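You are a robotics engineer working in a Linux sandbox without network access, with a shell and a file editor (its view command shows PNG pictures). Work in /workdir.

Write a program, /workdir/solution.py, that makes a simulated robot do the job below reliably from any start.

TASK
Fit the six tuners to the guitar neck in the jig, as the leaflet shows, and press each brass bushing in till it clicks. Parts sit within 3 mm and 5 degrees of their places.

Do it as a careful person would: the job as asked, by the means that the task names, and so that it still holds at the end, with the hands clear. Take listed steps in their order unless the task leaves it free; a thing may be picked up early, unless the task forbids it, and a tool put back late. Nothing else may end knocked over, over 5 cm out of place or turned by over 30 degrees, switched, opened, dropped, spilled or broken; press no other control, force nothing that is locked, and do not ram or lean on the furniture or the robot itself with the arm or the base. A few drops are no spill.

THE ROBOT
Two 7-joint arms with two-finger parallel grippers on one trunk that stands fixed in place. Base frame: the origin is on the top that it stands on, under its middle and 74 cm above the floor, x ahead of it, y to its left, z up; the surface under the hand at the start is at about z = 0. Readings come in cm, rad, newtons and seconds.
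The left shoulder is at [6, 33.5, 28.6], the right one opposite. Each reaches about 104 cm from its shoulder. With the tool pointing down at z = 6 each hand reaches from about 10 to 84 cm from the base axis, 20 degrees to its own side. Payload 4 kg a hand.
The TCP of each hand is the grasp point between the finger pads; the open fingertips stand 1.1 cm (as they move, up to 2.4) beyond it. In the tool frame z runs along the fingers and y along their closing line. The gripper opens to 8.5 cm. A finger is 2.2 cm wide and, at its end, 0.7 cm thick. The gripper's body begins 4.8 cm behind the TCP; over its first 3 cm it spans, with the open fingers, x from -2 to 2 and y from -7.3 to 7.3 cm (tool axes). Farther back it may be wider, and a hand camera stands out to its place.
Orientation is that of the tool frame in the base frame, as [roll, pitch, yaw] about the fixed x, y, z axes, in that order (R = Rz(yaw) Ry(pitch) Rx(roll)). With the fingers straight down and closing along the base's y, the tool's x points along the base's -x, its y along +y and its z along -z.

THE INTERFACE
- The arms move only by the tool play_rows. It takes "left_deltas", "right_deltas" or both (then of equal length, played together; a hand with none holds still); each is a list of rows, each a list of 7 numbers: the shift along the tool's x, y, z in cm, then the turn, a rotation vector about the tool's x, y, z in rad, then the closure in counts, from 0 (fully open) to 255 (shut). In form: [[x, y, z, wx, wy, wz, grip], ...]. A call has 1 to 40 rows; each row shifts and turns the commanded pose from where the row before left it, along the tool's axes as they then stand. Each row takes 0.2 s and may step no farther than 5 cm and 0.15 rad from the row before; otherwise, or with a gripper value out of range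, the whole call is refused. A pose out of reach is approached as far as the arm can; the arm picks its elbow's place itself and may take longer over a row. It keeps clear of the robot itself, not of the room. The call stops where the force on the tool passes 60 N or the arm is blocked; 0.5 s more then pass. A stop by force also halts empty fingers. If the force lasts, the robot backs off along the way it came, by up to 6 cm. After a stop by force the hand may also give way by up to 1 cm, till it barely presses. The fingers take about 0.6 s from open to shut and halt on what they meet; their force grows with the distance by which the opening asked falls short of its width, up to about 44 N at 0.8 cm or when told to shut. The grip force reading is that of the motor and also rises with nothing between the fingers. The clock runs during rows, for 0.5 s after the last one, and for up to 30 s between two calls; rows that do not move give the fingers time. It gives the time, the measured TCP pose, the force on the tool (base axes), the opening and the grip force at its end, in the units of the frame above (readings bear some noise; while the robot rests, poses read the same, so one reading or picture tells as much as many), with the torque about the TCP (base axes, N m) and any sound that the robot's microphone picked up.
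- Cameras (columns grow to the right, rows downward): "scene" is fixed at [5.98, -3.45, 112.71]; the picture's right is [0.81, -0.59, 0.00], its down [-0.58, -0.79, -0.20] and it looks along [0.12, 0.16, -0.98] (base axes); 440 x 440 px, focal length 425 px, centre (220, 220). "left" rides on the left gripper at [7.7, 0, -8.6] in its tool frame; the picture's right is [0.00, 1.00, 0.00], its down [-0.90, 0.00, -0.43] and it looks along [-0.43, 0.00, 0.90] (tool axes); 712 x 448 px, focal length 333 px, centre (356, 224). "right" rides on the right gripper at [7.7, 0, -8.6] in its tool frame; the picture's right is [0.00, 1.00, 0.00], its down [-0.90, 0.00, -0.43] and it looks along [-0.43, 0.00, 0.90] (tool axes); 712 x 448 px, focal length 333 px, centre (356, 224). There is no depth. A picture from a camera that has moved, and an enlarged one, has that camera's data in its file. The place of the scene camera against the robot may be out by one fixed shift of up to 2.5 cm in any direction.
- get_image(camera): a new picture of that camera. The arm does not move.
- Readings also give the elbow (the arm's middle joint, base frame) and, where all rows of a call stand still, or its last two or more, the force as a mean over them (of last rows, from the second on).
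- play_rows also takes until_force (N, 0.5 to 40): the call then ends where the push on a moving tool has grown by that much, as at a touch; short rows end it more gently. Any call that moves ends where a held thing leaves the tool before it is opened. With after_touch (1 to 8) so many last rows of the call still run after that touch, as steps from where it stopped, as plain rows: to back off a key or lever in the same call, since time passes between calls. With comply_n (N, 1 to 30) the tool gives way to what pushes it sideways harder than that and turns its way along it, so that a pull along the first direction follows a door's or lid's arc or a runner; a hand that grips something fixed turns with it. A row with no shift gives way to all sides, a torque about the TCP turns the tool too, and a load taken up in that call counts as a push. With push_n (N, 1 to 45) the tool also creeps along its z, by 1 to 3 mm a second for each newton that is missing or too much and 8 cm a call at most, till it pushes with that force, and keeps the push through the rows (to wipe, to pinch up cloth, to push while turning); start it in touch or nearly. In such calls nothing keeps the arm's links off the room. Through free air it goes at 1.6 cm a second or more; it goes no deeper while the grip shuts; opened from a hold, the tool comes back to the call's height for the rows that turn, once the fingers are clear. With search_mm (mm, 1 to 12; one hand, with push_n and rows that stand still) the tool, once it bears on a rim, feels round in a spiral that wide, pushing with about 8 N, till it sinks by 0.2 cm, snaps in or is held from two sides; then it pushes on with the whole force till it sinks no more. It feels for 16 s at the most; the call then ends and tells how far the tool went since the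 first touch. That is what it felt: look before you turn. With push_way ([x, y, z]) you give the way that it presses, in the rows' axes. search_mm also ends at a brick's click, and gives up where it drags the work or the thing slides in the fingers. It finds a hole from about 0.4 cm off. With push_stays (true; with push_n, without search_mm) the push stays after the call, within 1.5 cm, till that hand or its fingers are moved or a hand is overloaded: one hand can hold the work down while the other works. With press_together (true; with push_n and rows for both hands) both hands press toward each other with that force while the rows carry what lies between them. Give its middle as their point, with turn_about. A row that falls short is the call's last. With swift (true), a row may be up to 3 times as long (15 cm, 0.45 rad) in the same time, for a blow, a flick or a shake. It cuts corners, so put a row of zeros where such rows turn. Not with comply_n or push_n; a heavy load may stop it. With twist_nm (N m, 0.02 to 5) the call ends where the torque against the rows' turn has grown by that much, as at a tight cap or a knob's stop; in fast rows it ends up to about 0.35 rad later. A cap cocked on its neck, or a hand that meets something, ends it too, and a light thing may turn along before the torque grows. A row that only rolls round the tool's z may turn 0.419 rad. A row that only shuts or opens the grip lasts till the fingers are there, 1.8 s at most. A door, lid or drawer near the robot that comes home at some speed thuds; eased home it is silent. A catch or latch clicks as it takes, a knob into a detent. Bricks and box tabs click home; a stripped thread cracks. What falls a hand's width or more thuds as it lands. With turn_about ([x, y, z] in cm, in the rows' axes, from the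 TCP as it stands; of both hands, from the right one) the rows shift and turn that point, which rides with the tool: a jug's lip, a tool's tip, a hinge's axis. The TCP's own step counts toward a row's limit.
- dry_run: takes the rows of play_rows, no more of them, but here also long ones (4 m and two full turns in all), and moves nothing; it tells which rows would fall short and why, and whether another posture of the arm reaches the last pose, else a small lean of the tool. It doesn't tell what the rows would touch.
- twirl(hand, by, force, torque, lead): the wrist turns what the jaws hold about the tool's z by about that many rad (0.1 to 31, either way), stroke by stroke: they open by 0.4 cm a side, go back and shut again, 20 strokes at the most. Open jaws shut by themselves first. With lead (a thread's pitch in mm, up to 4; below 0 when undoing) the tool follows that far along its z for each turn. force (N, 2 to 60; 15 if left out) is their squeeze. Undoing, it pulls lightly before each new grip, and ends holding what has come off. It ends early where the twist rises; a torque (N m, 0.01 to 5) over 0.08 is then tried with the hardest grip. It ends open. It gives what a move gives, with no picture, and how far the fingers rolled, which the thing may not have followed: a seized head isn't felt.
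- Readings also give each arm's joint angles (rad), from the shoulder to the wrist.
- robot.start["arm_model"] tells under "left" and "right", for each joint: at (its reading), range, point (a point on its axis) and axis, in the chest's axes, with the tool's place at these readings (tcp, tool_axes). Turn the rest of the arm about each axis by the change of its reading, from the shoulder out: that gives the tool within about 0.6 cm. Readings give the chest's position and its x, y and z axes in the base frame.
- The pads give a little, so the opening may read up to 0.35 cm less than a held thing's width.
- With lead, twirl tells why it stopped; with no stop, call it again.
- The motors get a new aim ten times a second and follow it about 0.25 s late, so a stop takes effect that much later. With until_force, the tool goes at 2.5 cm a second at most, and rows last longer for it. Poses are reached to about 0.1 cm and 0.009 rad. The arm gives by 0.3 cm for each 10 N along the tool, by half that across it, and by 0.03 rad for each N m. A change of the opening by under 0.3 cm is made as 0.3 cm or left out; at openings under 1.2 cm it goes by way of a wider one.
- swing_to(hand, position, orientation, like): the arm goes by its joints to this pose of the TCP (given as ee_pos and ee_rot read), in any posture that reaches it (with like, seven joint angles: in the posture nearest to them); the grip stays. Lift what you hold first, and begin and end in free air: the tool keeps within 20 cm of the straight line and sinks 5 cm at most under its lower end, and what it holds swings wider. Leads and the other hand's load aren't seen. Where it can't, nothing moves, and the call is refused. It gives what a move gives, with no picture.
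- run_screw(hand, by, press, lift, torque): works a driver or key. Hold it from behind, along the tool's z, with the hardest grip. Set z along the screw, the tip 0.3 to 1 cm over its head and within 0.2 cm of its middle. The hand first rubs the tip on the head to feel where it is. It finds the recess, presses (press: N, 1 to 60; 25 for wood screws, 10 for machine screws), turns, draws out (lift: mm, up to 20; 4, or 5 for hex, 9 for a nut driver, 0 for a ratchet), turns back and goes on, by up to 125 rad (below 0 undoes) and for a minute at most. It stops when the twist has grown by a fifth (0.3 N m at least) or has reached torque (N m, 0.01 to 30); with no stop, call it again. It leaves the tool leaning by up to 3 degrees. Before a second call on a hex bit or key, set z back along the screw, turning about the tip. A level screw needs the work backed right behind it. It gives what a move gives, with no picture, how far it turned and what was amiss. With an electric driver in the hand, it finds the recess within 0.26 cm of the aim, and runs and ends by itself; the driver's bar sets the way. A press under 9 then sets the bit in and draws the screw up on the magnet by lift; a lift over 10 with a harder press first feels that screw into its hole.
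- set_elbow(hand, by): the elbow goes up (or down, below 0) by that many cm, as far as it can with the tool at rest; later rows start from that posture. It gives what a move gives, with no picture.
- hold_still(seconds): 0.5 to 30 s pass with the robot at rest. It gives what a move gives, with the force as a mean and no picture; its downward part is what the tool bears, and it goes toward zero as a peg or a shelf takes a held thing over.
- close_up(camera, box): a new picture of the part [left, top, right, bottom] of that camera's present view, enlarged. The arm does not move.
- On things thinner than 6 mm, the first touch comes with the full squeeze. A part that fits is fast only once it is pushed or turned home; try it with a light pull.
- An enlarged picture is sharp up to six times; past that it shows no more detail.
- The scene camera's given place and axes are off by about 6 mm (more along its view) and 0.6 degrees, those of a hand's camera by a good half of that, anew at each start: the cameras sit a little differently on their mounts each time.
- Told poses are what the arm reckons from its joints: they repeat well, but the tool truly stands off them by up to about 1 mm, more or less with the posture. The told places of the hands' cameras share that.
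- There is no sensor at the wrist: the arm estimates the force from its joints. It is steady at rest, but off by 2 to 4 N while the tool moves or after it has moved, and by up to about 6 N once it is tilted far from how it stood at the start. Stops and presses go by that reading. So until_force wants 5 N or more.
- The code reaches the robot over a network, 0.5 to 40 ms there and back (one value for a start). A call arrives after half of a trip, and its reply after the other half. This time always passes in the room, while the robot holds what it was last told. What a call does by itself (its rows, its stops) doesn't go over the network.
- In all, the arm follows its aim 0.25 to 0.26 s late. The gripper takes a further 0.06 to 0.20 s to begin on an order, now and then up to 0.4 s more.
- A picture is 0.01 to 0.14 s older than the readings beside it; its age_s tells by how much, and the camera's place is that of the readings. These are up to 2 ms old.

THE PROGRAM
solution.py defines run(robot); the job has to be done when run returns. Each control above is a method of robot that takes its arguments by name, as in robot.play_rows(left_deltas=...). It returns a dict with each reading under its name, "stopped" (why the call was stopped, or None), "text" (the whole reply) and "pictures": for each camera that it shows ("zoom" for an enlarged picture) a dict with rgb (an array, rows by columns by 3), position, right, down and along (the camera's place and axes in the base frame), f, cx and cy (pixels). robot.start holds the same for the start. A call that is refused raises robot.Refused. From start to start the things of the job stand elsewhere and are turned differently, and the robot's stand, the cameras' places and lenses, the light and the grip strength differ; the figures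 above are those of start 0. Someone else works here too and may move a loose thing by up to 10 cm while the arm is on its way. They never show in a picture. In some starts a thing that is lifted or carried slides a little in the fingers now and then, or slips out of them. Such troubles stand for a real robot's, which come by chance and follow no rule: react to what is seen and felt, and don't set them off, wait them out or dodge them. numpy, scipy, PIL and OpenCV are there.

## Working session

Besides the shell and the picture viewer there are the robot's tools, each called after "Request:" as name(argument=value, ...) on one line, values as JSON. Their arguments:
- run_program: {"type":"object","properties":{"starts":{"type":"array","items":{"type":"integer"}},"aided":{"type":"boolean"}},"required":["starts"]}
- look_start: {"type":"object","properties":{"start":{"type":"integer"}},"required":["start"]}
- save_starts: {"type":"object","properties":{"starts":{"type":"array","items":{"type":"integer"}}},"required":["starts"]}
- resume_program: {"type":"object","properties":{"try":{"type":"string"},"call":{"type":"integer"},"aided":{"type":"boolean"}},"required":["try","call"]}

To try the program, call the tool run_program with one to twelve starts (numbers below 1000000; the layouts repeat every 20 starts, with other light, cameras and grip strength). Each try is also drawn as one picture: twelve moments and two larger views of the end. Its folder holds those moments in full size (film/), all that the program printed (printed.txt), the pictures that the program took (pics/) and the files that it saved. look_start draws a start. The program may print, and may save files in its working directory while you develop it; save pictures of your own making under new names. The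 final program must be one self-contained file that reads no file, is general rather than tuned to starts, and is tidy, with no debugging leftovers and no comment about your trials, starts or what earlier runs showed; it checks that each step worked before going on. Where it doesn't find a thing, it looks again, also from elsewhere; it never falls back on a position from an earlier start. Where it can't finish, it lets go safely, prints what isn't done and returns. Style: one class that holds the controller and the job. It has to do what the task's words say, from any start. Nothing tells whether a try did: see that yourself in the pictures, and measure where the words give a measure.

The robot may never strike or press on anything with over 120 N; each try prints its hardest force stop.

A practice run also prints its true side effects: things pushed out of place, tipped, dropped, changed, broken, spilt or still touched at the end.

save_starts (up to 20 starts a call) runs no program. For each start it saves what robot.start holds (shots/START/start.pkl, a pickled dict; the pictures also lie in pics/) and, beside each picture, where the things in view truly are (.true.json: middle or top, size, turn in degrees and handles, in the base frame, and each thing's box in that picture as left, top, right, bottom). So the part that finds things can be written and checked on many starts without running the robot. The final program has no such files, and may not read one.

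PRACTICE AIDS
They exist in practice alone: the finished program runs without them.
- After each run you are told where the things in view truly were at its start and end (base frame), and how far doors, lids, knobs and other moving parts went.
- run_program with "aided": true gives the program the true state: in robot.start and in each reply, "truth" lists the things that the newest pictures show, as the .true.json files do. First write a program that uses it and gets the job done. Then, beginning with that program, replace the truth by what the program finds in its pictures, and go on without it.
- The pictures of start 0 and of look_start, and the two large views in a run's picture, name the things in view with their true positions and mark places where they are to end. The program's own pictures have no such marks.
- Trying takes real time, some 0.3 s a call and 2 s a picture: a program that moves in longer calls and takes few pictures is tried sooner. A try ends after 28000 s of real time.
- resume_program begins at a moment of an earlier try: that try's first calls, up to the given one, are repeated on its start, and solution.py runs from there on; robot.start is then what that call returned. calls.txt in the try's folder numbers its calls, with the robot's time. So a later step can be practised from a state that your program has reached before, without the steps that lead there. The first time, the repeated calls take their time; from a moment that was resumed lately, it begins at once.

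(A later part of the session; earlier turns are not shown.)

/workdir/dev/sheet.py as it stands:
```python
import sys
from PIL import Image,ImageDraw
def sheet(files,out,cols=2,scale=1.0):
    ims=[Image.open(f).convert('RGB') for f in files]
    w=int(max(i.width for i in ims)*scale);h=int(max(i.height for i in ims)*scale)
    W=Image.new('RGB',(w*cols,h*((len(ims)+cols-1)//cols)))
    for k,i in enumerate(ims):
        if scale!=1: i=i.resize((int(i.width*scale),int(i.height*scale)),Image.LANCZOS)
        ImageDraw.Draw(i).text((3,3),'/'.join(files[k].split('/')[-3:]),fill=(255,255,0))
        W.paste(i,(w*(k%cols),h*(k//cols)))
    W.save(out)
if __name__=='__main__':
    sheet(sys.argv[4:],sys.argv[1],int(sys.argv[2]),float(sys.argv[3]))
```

```bash
cd /workdir && ls runs/046_start52 runs/046_start52/pics | head -80 && cat runs/046_start52/calls.txt | cut -c1-160 | head -60; grep -n "does not see the nest well" solution.py dev/parts/*.py
```

```text
runs/046_start52:
calls.txt
film
film.png
pics
printed.txt
solution.py

runs/046_start52/pics:
000_left.json
000_left.png
000_right.json
000_right.png
000_scene.json
000_scene.png
003_left.json
003_left.png
004_zoom.json
004_zoom.png
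012_zoom.json
012_zoom.png
016_zoom.json
016_zoom.png
019_zoom.json
019_zoom.png
023_zoom.json
023_zoom.png
026_zoom.json
026_zoom.png
031_zoom.json
031_zoom.png
035_zoom.json
035_zoom.png
038_zoom.json
038_zoom.png
042_zoom.json
042_zoom.png
045_zoom.json
045_zoom.png
050_zoom.json
050_zoom.png
054_zoom.json
054_zoom.png
057_zoom.json
057_zoom.png
061_zoom.json
061_zoom.png
064_zoom.json
064_zoom.png
1 15.1 s swing_to
2 15.1 s get_image
3 15.2 s close_up
4 18.6 s swing_to
5 21.7 s swing_to
6 28.8 s swing_to
7 31.5 s play_rows
8 32.5 s play_rows
9 32.5 s close_up
10 37.5 s play_rows
11 38.4 s play_rows
12 38.4 s close_up
13 41.2 s play_rows
14 42.1 s play_rows
15 42.2 s close_up
16 43.4 s play_rows
17 44.3 s play_rows
18 44.3 s close_up
19 45.6 s play_rows
20 46.6 s play_rows
21 46.6 s close_up
22 47.8 s swing_to
23 50.5 s play_rows
24 51.5 s play_rows
25 51.5 s close_up
26 56.5 s play_rows
27 57.4 s play_rows
28 57.4 s close_up
29 60.2 s play_rows
30 61.1 s play_rows
31 61.2 s close_up
32 62.4 s play_rows
33 63.3 s play_rows
34 63.3 s close_up
35 64.7 s play_rows
36 65.6 s play_rows
37 65.6 s close_up
38 66.8 s swing_to
39 69.5 s play_rows
40 70.5 s play_rows
41 70.5 s close_up
42 75.5 s play_rows
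43 76.4 s play_rows
44 76.5 s close_up
45 79.2 s play_rows
46 80.2 s play_rows
47 80.2 s close_up
48 81.4 s play_rows
49 82.3 s play_rows
50 82.4 s close_up
51 83.7 s play_rows
52 84.6 s play_rows
53 84.7 s close_up
54 89.3 s swing_to
solution.py:1206:            raise Setback(f"the {hand} camera does not see the nest well")
dev/parts/50_look.py:82:            raise Setback(f"the {hand} camera does not see the nest well")
```

View /workdir/runs/046_start52/film.png

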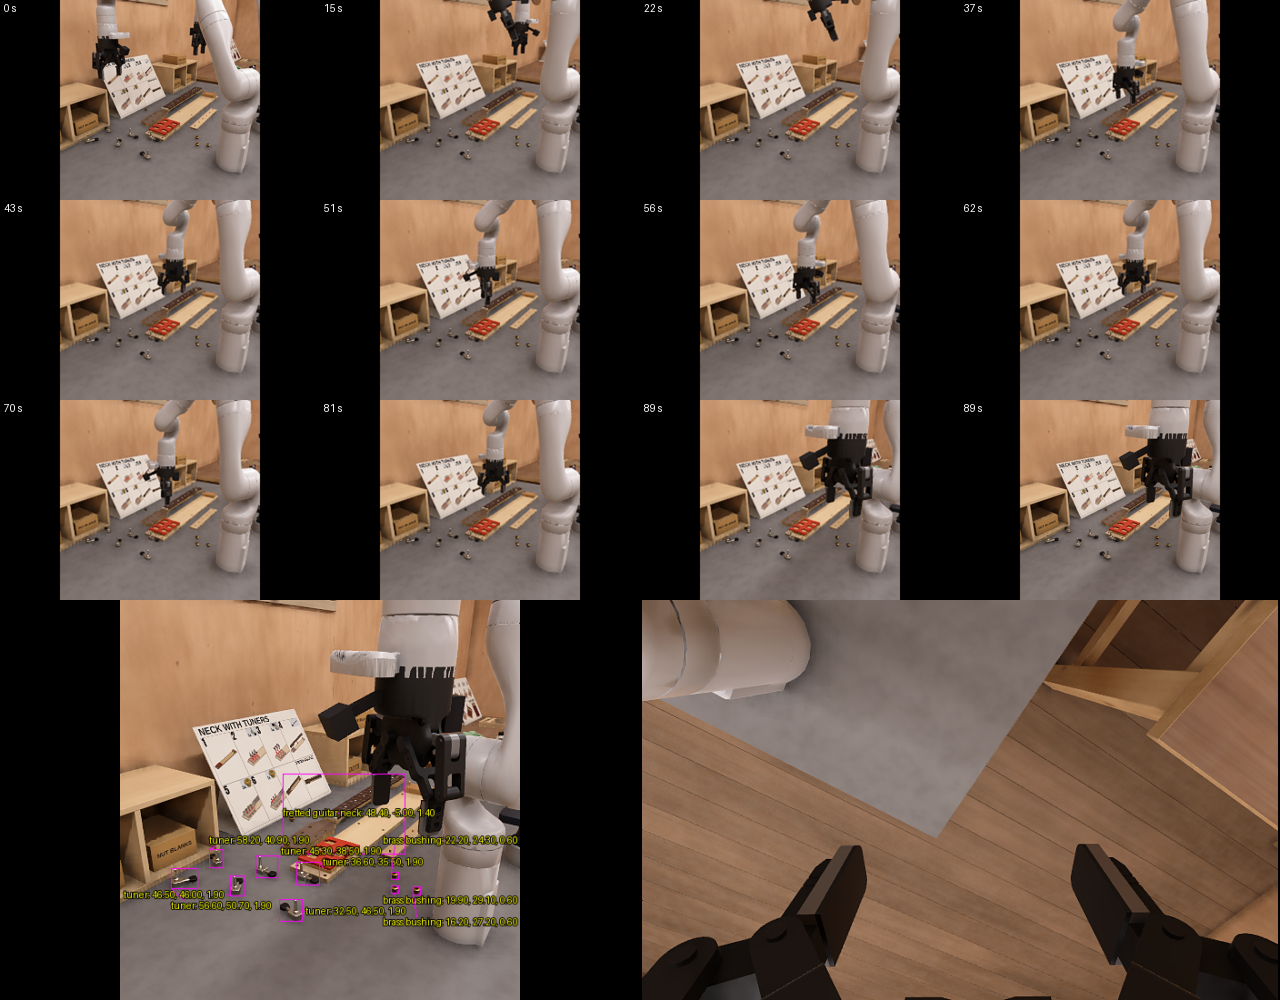

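```bash
cd /workdir; ls dev dev/parts; wc -l dev/parts/*
```

```text
dev:
__pycache__
base.py
build.sh
chain.py
dbg.py
ed.py
final.py
final_candidate1.py
fit_tuner.py
fit_tuner2.py
fitnest.py
kin.py
main.py
off.py
parts
parts_old1
parts_old2
parts_old3
parts_old4
parts_old5
pd
sheet.py
st.py
sumlog.py
sv.py
t1.py
t2.py
t3.py
t4.py
t5.py
t6.py
t7.py
t8.py
vis.py
w_survey.py
wrap_drop.py
wrap_full.py
wrap_go.py

dev/parts:
10_head.py
20_shapes.py
25_grips.py
30_vision.py
35_class.py
40_motion.py
50_look.py
60_handle.py
65_neck.py
70_job.py
   261 dev/parts/10_head.py
   182 dev/parts/20_shapes.py
    80 dev/parts/25_grips.py
   323 dev/parts/30_vision.py
    20 dev/parts/35_class.py
   259 dev/parts/40_motion.py
   203 dev/parts/50_look.py
   375 dev/parts/60_handle.py
   131 dev/parts/65_neck.py
    84 dev/parts/70_job.py
  1918 total
```

```bash
cd /workdir && cat dev/parts/50_look.py; cat dev/parts/70_job.py
```

```text
    # ------------------------------------------------------------- looking

    def camera(self, hand):
        """The hand's camera as it stands, without a picture."""
        lens = self.lens[hand]
        return aim(Record(**vars(lens), told=self.tool(hand) @ lens.place, covers=[]), self.mount[hand])

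    def look(self, hand, points=None, margin=1.0):
        """Take a picture; given points, enlarge it to them and the margin (cm) around them."""
        if points is None:
            picture = self.robot.get_image(camera=hand)["pictures"][hand]
        else:
            camera = self.camera(hand)
            pixels = project(camera, points)
            border = margin * camera.f / np.linalg.norm(np.mean(points, axis=0) - camera.eye)
            size = camera.size * np.clip(((np.ptp(pixels, axis=0) + 2 * border) / camera.size).max(), 1 / 6, 0.95)
            corner = np.clip((pixels.min(0) + pixels.max(0) - size) / 2, 0.01, camera.size - size - 0.01)
            picture = self.robot.close_up(camera=hand, box=np.r_[corner, corner + size].tolist())["pictures"]["zoom"]
        return make_view(picture, self.mount[hand], self.tool(hand), self.opening(hand))

    def look_from(self, hand, target, reach, slant=0.0, yaws=(0, np.pi)):
        """Bring the camera over the target; the yaws count from the bench's direction."""
        base = 0 if self.jig is None else self.bench_heading()
        self.reach(hand, [camera_over(target, reach, base + yaw, slant) for yaw in yaws])

    def overlook(self, target, reach, slant=0.0, yaws=np.radians(np.arange(0, 360, 30))):
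        """Bring the handier camera over the target; return its hand, or None if neither gets there."""
        def remoteness(hand):
            return abs(np.linalg.norm((self.arms[hand].joints[1] - target)[:2]) - 35)

        for hand in sorted(HANDS, key=remoteness):
            try:
                self.park(OTHER[hand])
                self.look_from(hand, target, reach, slant, yaws)
            except Setback as reason:
                print(reason)
                continue
            if self.closure[hand]:
                self.set_opening(hand, FULL_OPENING)
            return hand
        return None

    def find_jig(self):
        for hand, target in (("left", (24, 22, 0)), ("right", (24, -20, 0)), ("left", (34, 10, 0)),
                             ("right", (34, -8, 0)), ("left", (30, 40, 0)), ("right", (30, -40, 0))):
            try:
                self.look_from(hand, target, 52, yaws=(-0.5, 0, 0.5))
            except Setback as reason:
                print(reason)
                continue
            for guess in nest_guesses(self.look(hand)):
                close = self.look(hand, carry(guess, NEST_CORNERS), 3)
                pose, support = max((fit([close], NEST_SHAPE, guess @ spin(z=turn), (1, 0.5, 0.01, 0.1), 0.6)
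                                     for turn in (0, np.pi)), key=lambda item: item[1])
                if support > 0.4:
                    self.jig, self.fixtures = levelled(pose), fixtures()
                    for item in self.fixtures:
                        item.pose = self.bench() @ item.pose
                    return
        raise Setback("the jig was not found")

    def bench(self):
        """Frame at the jig's middle with x pointing away from the robot."""
        return shift(*carry(self.jig, (-25, 0, 0))) @ spin(z=self.bench_heading())

    def calibrate(self, hand):
        """Find how the camera truly sits on the hand, by turning and shifting the hand over the nest."""
        self.park(OTHER[hand])
        above = carry(self.jig, (0, 0, 15))
        outward = np.arctan2(*(self.arms[hand].joints[1] - above)[1::-1])
        self.reach(hand, [shift(*above) @ pointing_down(outward + turn) for turn in (0, -0.3, 0.3)])
        middle = self.tool(hand)
        seen = []
        for move in (spin(z=-1.3), spin(z=1.3), shift(4, 0, -8), shift(2, 5, -2), shift(2, -5, -2)):
            self.glide(hand, middle @ move, 4.0)
            self.rest(hand, 2)
            view = self.look(hand, carry(self.jig, NEST_CORNERS), 1.5)
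            pose, support = fit([view], NEST_SHAPE, self.jig, (1, 1, 0.03, 0.1), 0.8)
            if support > 0.4:
                seen.append((view.told, carry(inverse(view.pose) @ pose, NEST_CORNERS)))
        if len(seen) < 3:
            raise Setback(f"the {hand} camera does not see the nest well")

        def misfit(values):
            corners = carry(shift(*values[6:8]) @ spin(z=values[8]), NEST_CORNERS)
            mount = shift(*values[:3]) @ spin(*values[3:6])
            errors = [(carry(told @ mount, points) - corners) / (0.03, 0.03, 0.06) for told, points in seen]
            return np.r_[np.ravel(errors), values[:3] / 0.3, values[3:6] / 0.006]

        best = least_squares(misfit, np.r_[np.zeros(6), self.jig[:2, 3], heading(self.jig)], loss="soft_l1").x
        self.mount[hand], self.jig = best[:6], shift(*best[6:8]) @ spin(z=best[8])

    # ----------------------------------------------------------- searching

    def survey(self):
        """Look the bench over: measure the furniture and note the parts."""
        views = []
        for x, y, slant, yaws in OUTLOOKS:
            hand = self.overlook(carry(self.bench(), (x, y, 0)), 55, slant, yaws)
            if hand:
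                views.append(self.look(hand))
                self.measure_fixtures(views)
                self.scan(hand, views[-1])

    def measure_fixtures(self, views):
        for item in self.fixtures:
            seen = sum(visible_edges(view, item.shape, item.pose).lengths.sum() for view in views)
            if seen > 45:
                poses = [item.pose @ spin(z=turn) for turn in item.turns]
                pose, support = locate(views, item.shape, poses, item.leeway, (1, 0.003, 0.0003, 0.02))
                print("  fixture", round(seen), ps(inverse(self.bench()) @ pose), round(support, 2))  #D
                if support > 0.45:
                    item.pose, item.leeway, item.margin = levelled(pose), 1.5, min(item.margin, 0.4)
            views = [covered_by(view, (item.shape, item.pose)) for view in views]

    def on_table(self, point):
        x, y, _ = carry(inverse(self.bench()), point)
        return -44 < x < 41 and -59 < y < 73

    def scan(self, hand, view):
        """Take a closer look at whatever in the view may be a part that is not yet known."""
        if not self.known(NECK):
            self.spot_neck(view)
        tall = [item for item in self.fixed_blocks() if item[0][2, 3] > 3] + self.trunk_blocks()
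        view = covered_by(view, *((item.shape, item.pose) for item in self.fixtures if item.margin < 1))
        for kind in (TUNER, BUSHING):
            for pixel in part_spots(view, kind):
                point = ground(view, pixel, 0.6)
                ray = np.linspace(point, view.eye, 200)
                eyes = [eye for dud, eye in self.duds if np.linalg.norm(point - dud) < 1]
                if (len(self.known(kind)) == kind.count or not self.on_table(point) or not in_sight(view, ray[:1], 8)[0]
                        or gaps(ray, -1, tall).min() < 0 or gaps(ray, 0.3, self.part_blocks(self.known(kind))).min() < 0
                        or len(eyes) > 3 or any(np.linalg.norm(view.eye - eye) < 5 for eye in eyes)):
                    continue
                pose = self.examine(hand, kind, point)[0]
                if pose is None:
                    self.duds.append((point, view.eye))
                elif all(distance(pose, other.pose) > 0.9 for other in self.known(kind)):
                    self.note_part(kind, pose)

    def spot_neck(self, view):
        guesses = [neck_guess(view, level) for level in (0.0, 1.5, 3.0, 4.5)]
        fits = [settle_neck(view, guess) for score, guess in guesses if score > 5.4]
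        pose, support = max(fits, key=lambda item: item[1], default=(None, 0))
        print("  neck", [round(g[0], 1) for g in guesses], pose is not None and ps(pose), round(support, 2))  #D
        if support > 0.62:
            self.note_part(NECK, pose)

    def note_part(self, kind, pose):
        part = Record(kind=kind, pose=pose, seat=None)
        self.parts.append(part)
        for seat in self.seats if kind is not NECK else ():
            if seat.kind is kind and seat.part is None and self.sits(kind, inverse(self.jig @ seat.pose) @ pose):
                self.occupy(seat, part)

    def occupy(self, seat, part):
        """Note that the part lies in the seat; a bushing is done only once it has been pressed."""
        seat.part, seat.done, part.seat, part.pose = part, part.kind is not BUSHING, seat, self.jig @ seat.pose

    @staticmethod
    def sits(kind, offset):
        """Whether a part that is off its seat by so much has found its way into it."""
        return (np.linalg.norm(offset[:2, 3]) < 0.25 and offset[2, 3] < kind.rim / 2
                and (tilt(offset) < 0.3 if kind is BUSHING else np.linalg.norm(turn_between(np.eye(4), offset)) < 0.07))

    def examine(self, hand, kind, point, *guesses):
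        """Enlarge the picture round the point; return how a part lies whose mark is there (or None), and the view."""
        view = self.look(hand, [point], kind.span)
        pixel = project(view, point)
        groups = list(resting_poses(view, pixel, kind, self.fixed_blocks() + self.part_blocks(self.known(NECK))))
        seated = [self.jig @ seat.pose @ shift(z=share * kind.rim) for share in (0, 0.4, 0.8)
                  for seat in self.seats if seat.kind is kind and seat.part is None]
        for pose in (*guesses, *seated):
            mark = carry(pose, kind.mark)
            if np.linalg.norm(ground(view, pixel, mark[2]) - mark) < 1.5:
                groups.append([pose])
        pose, support = identify(view, kind, groups)
        self.note("examine", view, *([] if pose is None else [(kind.shape, pose)]), support=support)  #D
        expected = pose is not None and any(distance(pose, guess) < 0.4 for guess in guesses)
        return pose if support > kind.doubt - 0.1 * expected else None, view

    def look_round(self, seat, thorough):
        """Look for missing parts: where one was last, then all over the bench, and if need be from close by."""
        def count():
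            return len(self.known(kind))

        kind = seat.kind
        before, reach = count(), 55 if kind is NECK else 30
        slant = (0, -0.4, 0.3)[seat.attempts // 4 % 3]
        outlooks = [] if self.clue is None else [(self.clue, reach, slant), (self.clue, 45, -0.4 - slant)]
        outlooks += [(carry(self.bench(), (x, y, 0)), 55, slant, yaws) for x, y, slant, yaws in OUTLOOKS]
        if thorough:
            self.duds = []
            outlooks += [(carry(self.bench(), (x, y, 0)), reach + 8, slant) for slant in (0, -0.5)
                         for y in (25, 5, 50, -15, -38) for x in (-28, -10, 10, 26)]
        self.clue = None
        for outlook in outlooks:
            hand = self.overlook(*outlook)
            if hand:
                self.scan(hand, self.look(hand))
            if count() > before:
                return

    # ------------------------------------------------------------- the job

    def list_seats(self):
        """The places to fill, in the leaflet's order."""
        near = -np.sign(self.jig[:2, 1] @ self.jig[:2, 3])
        rows = [(f"{row} row, place {k + 1}", shift(x, side * y) @ spin(z=-side * np.pi / 2))
                for row, side in (("near", near), ("far", -near)) for k, (x, y) in enumerate(POSTS)]
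        steps = ((TUNER, shift(POCKET_MIDDLE, 0, NEST_FLOOR), rows),
                 (NECK, shift(z=NECK_SEAT), [("on the jig", np.eye(4))]),
                 (BUSHING, shift(z=NECK_SEAT + HEAD_TOP - BARREL), rows))
        self.seats = [Record(kind=kind, name=name, pose=pose @ offset, part=None, done=False, attempts=0)
                      for kind, offset, places in steps for name, pose in places]

    def attempt(self, step, *arguments):
        """Run a step and return whether it went through; after a setback, come clear."""
        troubles = Setback, self.robot.Refused, ValueError
        try:
            step(*arguments)
            return True
        except troubles as reason:
            print(f"Setback: {reason}.")
            print("     at", self.reading["t"])  #D
        with suppress(*troubles):
            self.recover()
        return False

    def recover(self):
        """Lift the hands off the work, and put back what is held."""
        for hand in HANDS:
            self.come_out(hand)
        if self.held is not None:
            self.park(OTHER[self.held.hand])
            self.set_down(*self.held.home)

    def prepare(self):
        """Find the jig, learn how the cameras sit and look the bench over; return whether that worked."""
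        steps = ((self.find_jig,), (self.calibrate, "left"), (self.calibrate, "right"),
                 (self.list_seats,), (self.survey,))
        return all(any(self.attempt(*step) for _ in range(3)) for step in steps)

    def advance(self, seat):
        """Make one attempt at what the seat still needs."""
        if self.held is not None:
            self.recover()
        elif self.clue is not None and len(self.known(seat.kind)) < seat.kind.count:
            self.look_round(seat, thorough=False)
        elif seat.kind is NECK:
            self.seat_neck(seat)
        elif seat.part is None:
            self.fill(seat)
        else:
            self.revisit(seat)

    def assemble(self):
        while True:
            seat = next((seat for seat in self.seats if not seat.done), None)
            if seat is None or seat.attempts == 30:
                return
            seat.attempts += 1
            self.checkpoint()  #D
            self.attempt(self.advance, seat)

    def put_away(self):
        """Lower what is still held till it rests on something, and let it go."""
        if self.held is not None:
            hand = self.held.hand
            self.glide(hand, shift(z=-self.tool(hand)[2, 3]) @ self.aimed[hand], 0.5, until_force=6)
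            self.let_go()

    def do_job(self):
        if self.prepare():
            self.assemble()
        self.attempt(self.put_away)
        for hand in HANDS:
            self.attempt(self.park, hand)
        missing = [f"{seat.kind.name} ({seat.name})" for seat in self.seats if not seat.done]
        if self.seats and not missing:
            print("The job is done.")
        else:
            print("Not done:", ", ".join(missing) or "the whole job")


def run(robot):
    TunerFitter(robot).do_job()
```

```bash
cd /workdir && cat dev/parts/30_vision.py; cd runs/046_start52/pics && python3 /workdir/dev/sheet.py /tmp/s52.jpg 3 0.6 003_left.png 004_zoom.png 012_zoom.png 016_zoom.png 019_zoom.png 023_zoom.png 026_zoom.png
```

```text
# ------------------------------------------------------------------ vision

def aim(view, mount):
    """Set the view's camera pose from the told one and the correction of its mount."""
    view.pose = view.told @ shift(*mount[:3]) @ spin(*mount[3:])
    view.eye = view.pose[:3, 3]
    return view


def make_view(picture, mount, tool, opening):
    told = shift(*picture["position"])
    told[:3, :3] = Rotation.from_matrix(np.column_stack([picture[k] for k in ("right", "down", "along")])).as_matrix()
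    rgb = picture["rgb"].astype(np.float32)
    tip, half = fingertip(opening), opening / 2
    fingers = [((-1.25, half - 0.05, tip - 4), (1.25, half + 0.9, tip + 0.15)),
               ((-1.25, half - 0.05, tip - 4), (1.25, half + 1.5, tip - 0.4)),
               ((-2.1, max(half - 0.6, 0.28), tip - 8), (2.1, half + 3.8, tip - 3.3))]
    covers = [ConvexHull(carry(tool, box_corners(*corners) * (1, side, 1))).equations
              for corners in fingers for side in (-1, 1)]
    return aim(Record(rgb=rgb, tone=np.log(rgb + 20), told=told, f=picture["f"], covers=covers,
                      centre=np.array([picture["cx"], picture["cy"]]) - 0.5, size=np.array(rgb.shape[1::-1])), mount)


def project(view, points):
    local = (np.asarray(points, float) - view.eye) @ view.pose[:3, :3]
    return view.centre + view.f * local[..., :2] / np.maximum(local[..., 2:], 0.1)


def ground(view, pixels, z):
    """Where the rays through the pixels meet the level z."""
    pixels = np.asarray(pixels, float)
    rays = np.concatenate([(pixels - view.centre) / view.f, np.ones_like(pixels[..., :1])], -1) @ view.pose[:3, :3].T
    return view.eye + rays * (z - view.eye[2]) / np.minimum(rays[..., 2:], -1e-3)


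def screened(points, eye, planes):
    """Whether a convex body lies between the points and the eye."""
    start = points @ planes[:, :3].T + planes[:, 3] + 0.01
    slope = (eye - points) @ planes[:, :3].T
    share = -start / np.where(np.abs(slope) < 1e-9, 1e-9, slope)
    return np.where(slope < 0, share, 0).max(1).clip(0) < np.where(slope >= 0, share, 1).min(1).clip(None, 1)


def in_sight(view, points, border=3):
    pixels = project(view, points)
    seen = ((pixels > border) & (pixels < view.size - 1 - border)).all(1)
    for planes in view.covers:
        seen[seen] = ~screened(points[seen], view.eye, planes)
    return seen


def covered_by(view, *things):
    """The view, knowing that things (shape, pose) hide what is behind them."""
    more = [planes @ inverse(pose) for shape, pose in things for planes in shape.solids if planes is not None]
    return Record(**{**vars(view), "covers": view.covers + more})


def visible_edges(view, shape, pose):
    """The shape's edges that show in the view: places, pixels, outward normals there, and lengths."""
    eye = carry(inverse(pose), view.eye)
    toward = eye - shape.edges[:, :3]
    one, other = ((toward * shape.edges[:, k:k + 3]).sum(1) > 0 for k in (6, 9))
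    keep = np.choose(shape.edges[:, 12].astype(int), [one != other, one, one | other])
    edges, owner = shape.edges[keep], shape.owner[keep]
    keep = np.ones(len(edges), bool)
    for k, planes in enumerate(shape.solids):
        if planes is not None:
            keep &= (owner == k) | ~screened(edges[:, :3], eye, planes)
    keep[keep] = in_sight(view, carry(pose, edges[keep, :3]))
    edges = edges[keep]
    points = carry(pose, edges[:, :3])
    pixels = project(view, points)
    along = project(view, carry(pose, edges[:, :3] + 0.01 * edges[:, 3:6])) - pixels
    outward = project(view, carry(pose, edges[:, :3] + 0.01 * (edges[:, 6:9] + edges[:, 9:12]))) - pixels
    normals = unit(along[:, ::-1] * (1, -1))
    normals *= np.where((normals * outward).sum(1) < 0, -1, 1)[:, None]
    scale = view.f / ((points - view.eye) @ view.pose[:3, 2])
    lengths = edges[:, 13] * np.linalg.norm(along, axis=1) / (0.01 * scale)
    return Record(points=points, pixels=pixels, normals=normals, scale=scale, lengths=lengths)


def sample(image, pixels):
    pixels = np.asarray(pixels, np.float32)
    return cv2.remap(image, pixels[..., 0], pixels[..., 1], cv2.INTER_LINEAR, borderMode=cv2.BORDER_REPLICATE)


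def redness(rgb):
    return (rgb[..., 0] - rgb[..., 1]) / (rgb[..., 0] + rgb[..., 1] + 10)


def edge_offsets(view, edges, reach, red):
    """For each model edge, the offsets (cm) and strengths (0 to 1) of the clearest picture edges near it."""
    scale = np.median(edges.scale)
    blur = max(0.8, min(0.1 * reach, 0.03) * scale)
    steps = np.arange(-int(reach * scale + 3 * blur + 2), int(reach * scale + 3 * blur + 3))
    pixels = edges.pixels[:, None] + steps[:, None] * edges.normals[:, None]
    along = edges.normals[:, None, ::-1] * (1, -1) * max(1.0, 0.022 * scale)
    profile = np.mean([sample(view.rgb if red else view.tone, pixels + k * along) for k in range(-2, 3)], axis=0)
    if red:
        slope = np.maximum(-gaussian_filter1d(redness(profile), blur, axis=1, order=1), 0) * blur
    else:
        slope = np.linalg.norm(gaussian_filter1d(profile, blur, axis=1, order=1), axis=2) * blur
    before, here, after = slope[:, :-2], slope[:, 1:-1], slope[:, 2:]
    peaks = np.where((here >= before) & (here > after), here, 0)
    offsets = steps[1:-1] + 0.5 * (before - after) / np.minimum(before - 2 * here + after, -1e-9)
    order = np.argsort(-peaks, axis=1)[:, :4]
    peaks = np.take_along_axis(peaks, order, 1)
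    strength = peaks ** 2 / (peaks ** 2 + 0.04 ** 2) * (peaks / np.maximum(peaks[:, :1], 1e-9)) ** 0.5
    return np.take_along_axis(offsets, order, 1) / edges.scale[:, None], strength


def fit(views, shape, pose, slack, reach=0.3, origin=None):
    """Refine a pose till the shape's edges lie on the pictures'.

    slack says how far it may be from the origin pose: sideways, up, in tilt and in turn.
    Returns the pose and the share of its visible edges that the pictures bear out.
    """
    origin = pose if origin is None else origin
    stiffness = np.diag(np.array(slack, float)[[0, 0, 1, 2, 2, 3]] ** -2.0)
    for stage in (reach, reach, reach / 2, max(reach / 4, 0.1), 0.08, 0.08):
        centre = carry(pose, shape.centre)
        gathered = []
        for view in views:
            edges = visible_edges(view, shape, pose)
            if len(edges.points) >= 8:
                local = (edges.points - view.eye) @ view.pose[:3, :3]
                push = np.column_stack([edges.normals, -(edges.normals * local[:, :2]).sum(1) / local[:, 2]])
                push = push @ view.pose[:3, :3].T
                gathered.append((np.hstack([push, np.cross(edges.points - centre, push)]), edges.lengths,
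                                 np.maximum(0.018, 0.6 / edges.scale), *edge_offsets(view, edges, stage, shape.red)))
        if not gathered:
            return pose, 0.0
        rows, lengths, grain, offsets, strength = (np.concatenate(item) for item in zip(*gathered))
        moved = np.r_[centre - carry(origin, shape.centre), origin[:3, :3] @ turn_between(origin, pose)]
        change = np.zeros(6)
        for share in (0.6, 0.45, 0.35, 0.25):
            spread = np.maximum(share * stage, grain)[:, None]
            pull = strength * np.exp(-0.5 * ((offsets - (rows @ change)[:, None]) / spread) ** 2)
            wanted = (pull * offsets).sum(1) / np.maximum(pull.sum(1), 1e-9)
            weight = pull.sum(1) / (pull.sum(1) + 0.15) * lengths / (0.3 * spread[:, 0] ** 2)
            change = np.linalg.solve(rows.T @ (rows * weight[:, None]) + stiffness,
                                     rows.T @ (weight * wanted) - stiffness @ moved)
        pose = shift(*centre + change[:3]) @ spin(*change[3:]) @ shift(*-centre) @ pose
    support = (strength * np.exp(-0.5 * ((offsets - (rows @ change)[:, None]) / (1.5 * grain[:, None])) ** 2)).max(1)
    return pose, float(support @ lengths / lengths.sum())


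def edge_maps(view, shrink):
    """Edge strength in eight directions, in a reduced picture."""
    tone = cv2.resize(view.tone, None, fx=shrink, fy=shrink, interpolation=cv2.INTER_AREA)
    tone = cv2.GaussianBlur(tone, (0, 0), 0.7)
    dx, dy = (cv2.Sobel(tone, cv2.CV_32F, *order, scale=0.125) for order in ((1, 0), (0, 1)))
    size = np.sqrt((dx ** 2 + dy ** 2).sum(2)) + 1e-6
    maps = []
    for angle in np.arange(8) * np.pi / 8:
        share = np.linalg.norm(dx * np.cos(angle) + dy * np.sin(angle), axis=2) / size
        strength = (size ** 2 / (size ** 2 + 0.05 ** 2) * share ** 8).astype(np.float32)
        maps.append(cv2.GaussianBlur(strength, (0, 0), 0.8))
    return np.array(maps)


def search(views, shape, poses, radius, keep=3):
    """Slide each of the poses about, level, within the radius; return those that match the pictures best."""
    centre = carry(poses[0], shape.centre)
    step = max(0.07, radius / 20)
    steps = np.arange(-radius, radius + 1e-6, step)
    slides = np.array([(x, y, 0) for x in steps for y in steps if np.hypot(x, y) <= radius])
    shrinks = [min(1.0, np.linalg.norm(centre - view.eye) / (view.f * step)) for view in views]
    maps = [np.pad(edge_maps(view, shrink), ((0, 0), (1, 1), (1, 1))) for view, shrink in zip(views, shrinks)]
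    found = []
    for pose in poses:
        total, length = np.zeros(len(slides)), 1.0
        for view, shrink, strength in zip(views, shrinks, maps):
            edges = visible_edges(view, shape, pose)
            cells = (project(view, edges.points[:, None] + slides) + 0.5) * shrink + 1
            x, y = np.clip(cells.astype(int), 0, np.array(strength.shape[:0:-1]) - 1).transpose(2, 0, 1)
            bins = np.round(np.arctan2(edges.normals[:, 1], edges.normals[:, 0]) * 8 / np.pi).astype(int) % 8
            total += edges.lengths @ strength[bins[:, None], y, x]
            length += edges.lengths.sum()
        found.append((total.max() / length, shift(*slides[total.argmax()]) @ pose))
    return [pose for _, pose in sorted(found, key=lambda item: -item[0])[:keep]]


def locate(views, shape, poses, radius, slack, keep=3):
    """Search, then refine; return the best pose and its support."""
    fits = [fit(views, shape, pose, slack, max(0.2, radius / 10)) for pose in search(views, shape, poses, radius, keep)]
    return max(fits, key=lambda item: item[1])


def blobs(mask, least=1):
    """Pixel lists of the mask's connected patches."""
    _, labels, stats, _ = cv2.connectedComponentsWithStats(mask.astype(np.uint8))
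    return [np.argwhere(labels[y:y + h, x:x + w] == k)[:, ::-1] + (x, y)
            for k, (x, y, w, h, area) in enumerate(stats) if k and area >= least]


def rectangle(points):
    """Pose, length and width of the smallest rectangle around points on a level."""
    centre, sides, angle = cv2.minAreaRect(points[:, :2].astype(np.float32))
    return shift(*centre) @ spin(z=np.radians(angle + 90 * (sides[1] > sides[0]))), max(sides), min(sides)


def nest_guesses(view):
    """Poses of the red patches that have the nest's size."""
    for patch in blobs(redness(cv2.GaussianBlur(view.rgb, (0, 0), 1)) > 0.36, 400):
        pose, length, width = rectangle(ground(view, patch, NEST_TOP))
        if abs(length - 13) < 1.2 and abs(width - 8.4) < 1.2:
            yield pose


def spots(image, size):
    """How far each pixel rises above its surroundings, in patches up to that size (px) every way."""
    rises = []
    for angle in np.arange(8) * np.pi / 8:
        line = np.zeros((2 * int(size / 2) + 1,) * 2, np.uint8)
        ends = np.round(len(line) // 2 * (1 + np.outer((-1, 1), (np.cos(angle), np.sin(angle))))).astype(int)
        rises.append(cv2.morphologyEx(image, cv2.MORPH_TOPHAT, cv2.line(line, *ends.tolist(), 1)))
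    return np.min(rises, axis=0)


def neck_guess(view, level=0.0):
    """The level pose that puts most of the neck's inlay dots on white spots, if enough of them match."""
    scale = view.f / (view.eye[2] - level)
    blue = cv2.GaussianBlur(view.tone[..., 2], (0, 0), 0.12 * scale)
    rise = spots(blue, 1.2 * scale + 2)
    y, x = np.nonzero((rise > 0.35) & (blue == cv2.dilate(blue, np.ones((int(0.6 * scale) | 1,) * 2))))
    pixels = np.column_stack([x, y])[np.argsort(-rise[y, x])[:120]]
    found = ground(view, pixels, level + BOARD_TOP) @ (1, 1j, 0)
    model = DOTS @ (1, 1j, 0)
    best = (3, None)
    for i, j in ((0, 2), (1, 3), (2, 6), (3, 7), (6, 8)):
        turns = (found - found[:, None]) / (model[j] - model[i])
        for first, second in np.argwhere(np.abs(np.abs(turns) - 1) < 0.04):
            turn = turns[first, second]
            misses = np.abs(found[first] + (model - model[i]) * turn - found[:, None]).min(0)
            score = np.exp(-(misses / 0.35) ** 2).sum()
            if score > best[0]:
                anchor = found[first] - model[i] * turn / abs(turn)
                best = score, shift(anchor.real, anchor.imag, level) @ spin(z=np.angle(turn))
    return best


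def settle_neck(view, pose):
    """Refine the pose of the neck at rest; it is level unless the picture clearly says otherwise."""
    flat = fit([view], NECK.shape, pose, (1, 0.01, 0.001, 0.03), 0.6)
    free = fit([view], NECK.shape, pose, (1, 1, 0.05, 0.03), 0.8)
    return max(flat, (free[0], free[1] - 0.08), key=lambda item: item[1])


def part_spots(view, kind):
    """Pixels that look like a tuner's black knob or like brass, the likeliest first."""
    shrink = min(1.0, 8 * view.eye[2] / view.f)
    scale = shrink * view.f / view.eye[2]
    tone = cv2.resize(view.tone, None, fx=shrink, fy=shrink, interpolation=cv2.INTER_AREA)
    tone = cv2.GaussianBlur(tone, (0, 0), 0.1 * scale)
    red, green, blue = tone.transpose(2, 0, 1)
    if kind is TUNER:
        rise = spots(-tone.max(2), 3.2 * scale) - 1.5 * np.maximum(red - green - np.median(red - green), 0)
    else:
        rise = spots(green - blue, 2.8 * scale)
    rise = cv2.GaussianBlur(rise, (0, 0), 0.35 * scale)
    y, x = np.nonzero((rise > 0.21) & (rise == cv2.dilate(rise, np.ones((int(1.6 * scale) | 1,) * 2))))
    return (np.column_stack([x, y])[np.argsort(-rise[y, x])] + 0.5) / shrink - 0.5


def resting_poses(view, pixel, kind, blocks):
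    """For each way to lie, the poses on top of the blocks that put the part's mark at the pixel."""
    levels = {round(middle[2, 3] + half[2], 1) for middle, half, _ in blocks if half[:2].min() > 1}
    for rest, count in kind.rests:
        if not count:
            continue
        mark = carry(rest, kind.mark)
        turned = [spin(z=2 * np.pi * k / count) @ shift(*-mark) @ rest for k in range(count)]
        options = [(level, shift(*ground(view, pixel, level + mark[2])) @ pose)
                   for level in levels if level < 7 for pose in turned]
        feet = np.array([(*carry(pose, kind.balance)[:2], level) for level, pose in options])
        borne = (np.abs(gaps(feet, 0, blocks)) < 0.3) & (gaps(feet + 0.5 * UP, 0, blocks) > 0)
        poses = [pose for (_, pose), good in zip(options, borne) if good]
        if poses:
            yield poses


def settle(views, kind, pose):
    """Refine a loose part's pose; it leaves its level or tips only where the pictures clearly say so."""
    turn = 0.001 if kind is BUSHING and abs(pose[2, 2]) > 0.95 else 0.3
    flat = fit(views, kind.shape, pose, (1, 0.005, 0.003, turn), 0.2)
    free = fit(views, kind.shape, pose, (1, 0.3, 0.3, turn), 0.4)
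    return max(flat, (free[0], free[1] - 0.1 - 2 * max(0, -0.08 - lowest(kind, free[0]))), key=lambda item: item[1])


def lowest(kind, pose):
    return carry(pose, kind.shape.edges[:, :3])[:, 2].min()


def leaning_poses(view, kind, pose):
    """Poses tipped this way and that from the given one, no lower than it, and in the same place in the picture."""
    centre = carry(pose, kind.shape.centre)
    rise = (view.eye - centre) / (view.eye - centre)[2]
    for angle, way, turn in product((0.3, 0.6), np.arange(8) * np.pi / 4, (0, 0.25, -0.25) if kind is TUNER else (0,)):
        tipped = shift(*centre) @ spin(angle * np.cos(way), angle * np.sin(way)) @ spin(z=turn) @ shift(*-centre) @ pose
        yield shift(*rise * max(0, lowest(kind, pose) - lowest(kind, tipped))) @ tipped


def identify(view, kind, groups):
    """The best of the groups of likely poses, refined, and its support.

    A pose that explains more edges counts for more.  Where none fits well, the part may be leaning on something.
    """
    def ranked(groups, keep):
        fits = [settle([view], kind, pose) for poses in groups for pose in search([view], kind.shape, poses, 1.1, keep)]
        return [(pose, support, visible_edges(view, kind.shape, pose).lengths.sum()) for pose, support in fits]

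    def merit(item):
        return item[1] * np.sqrt(item[2])

    fits = sorted(ranked(groups, 2), key=merit)
    if fits and 0.27 < fits[-1][1] < 0.66:
        leaning = ranked([list(leaning_poses(view, kind, pose)) for pose, _, _ in fits[-3:]], 3)
        fits += [(pose, support - 0.07, length) for pose, support, length in leaning]
    pose, support, length = max(fits, key=merit, default=(None, 0.0, 0.0))
    return pose, support * min(1, length / kind.outline)
```

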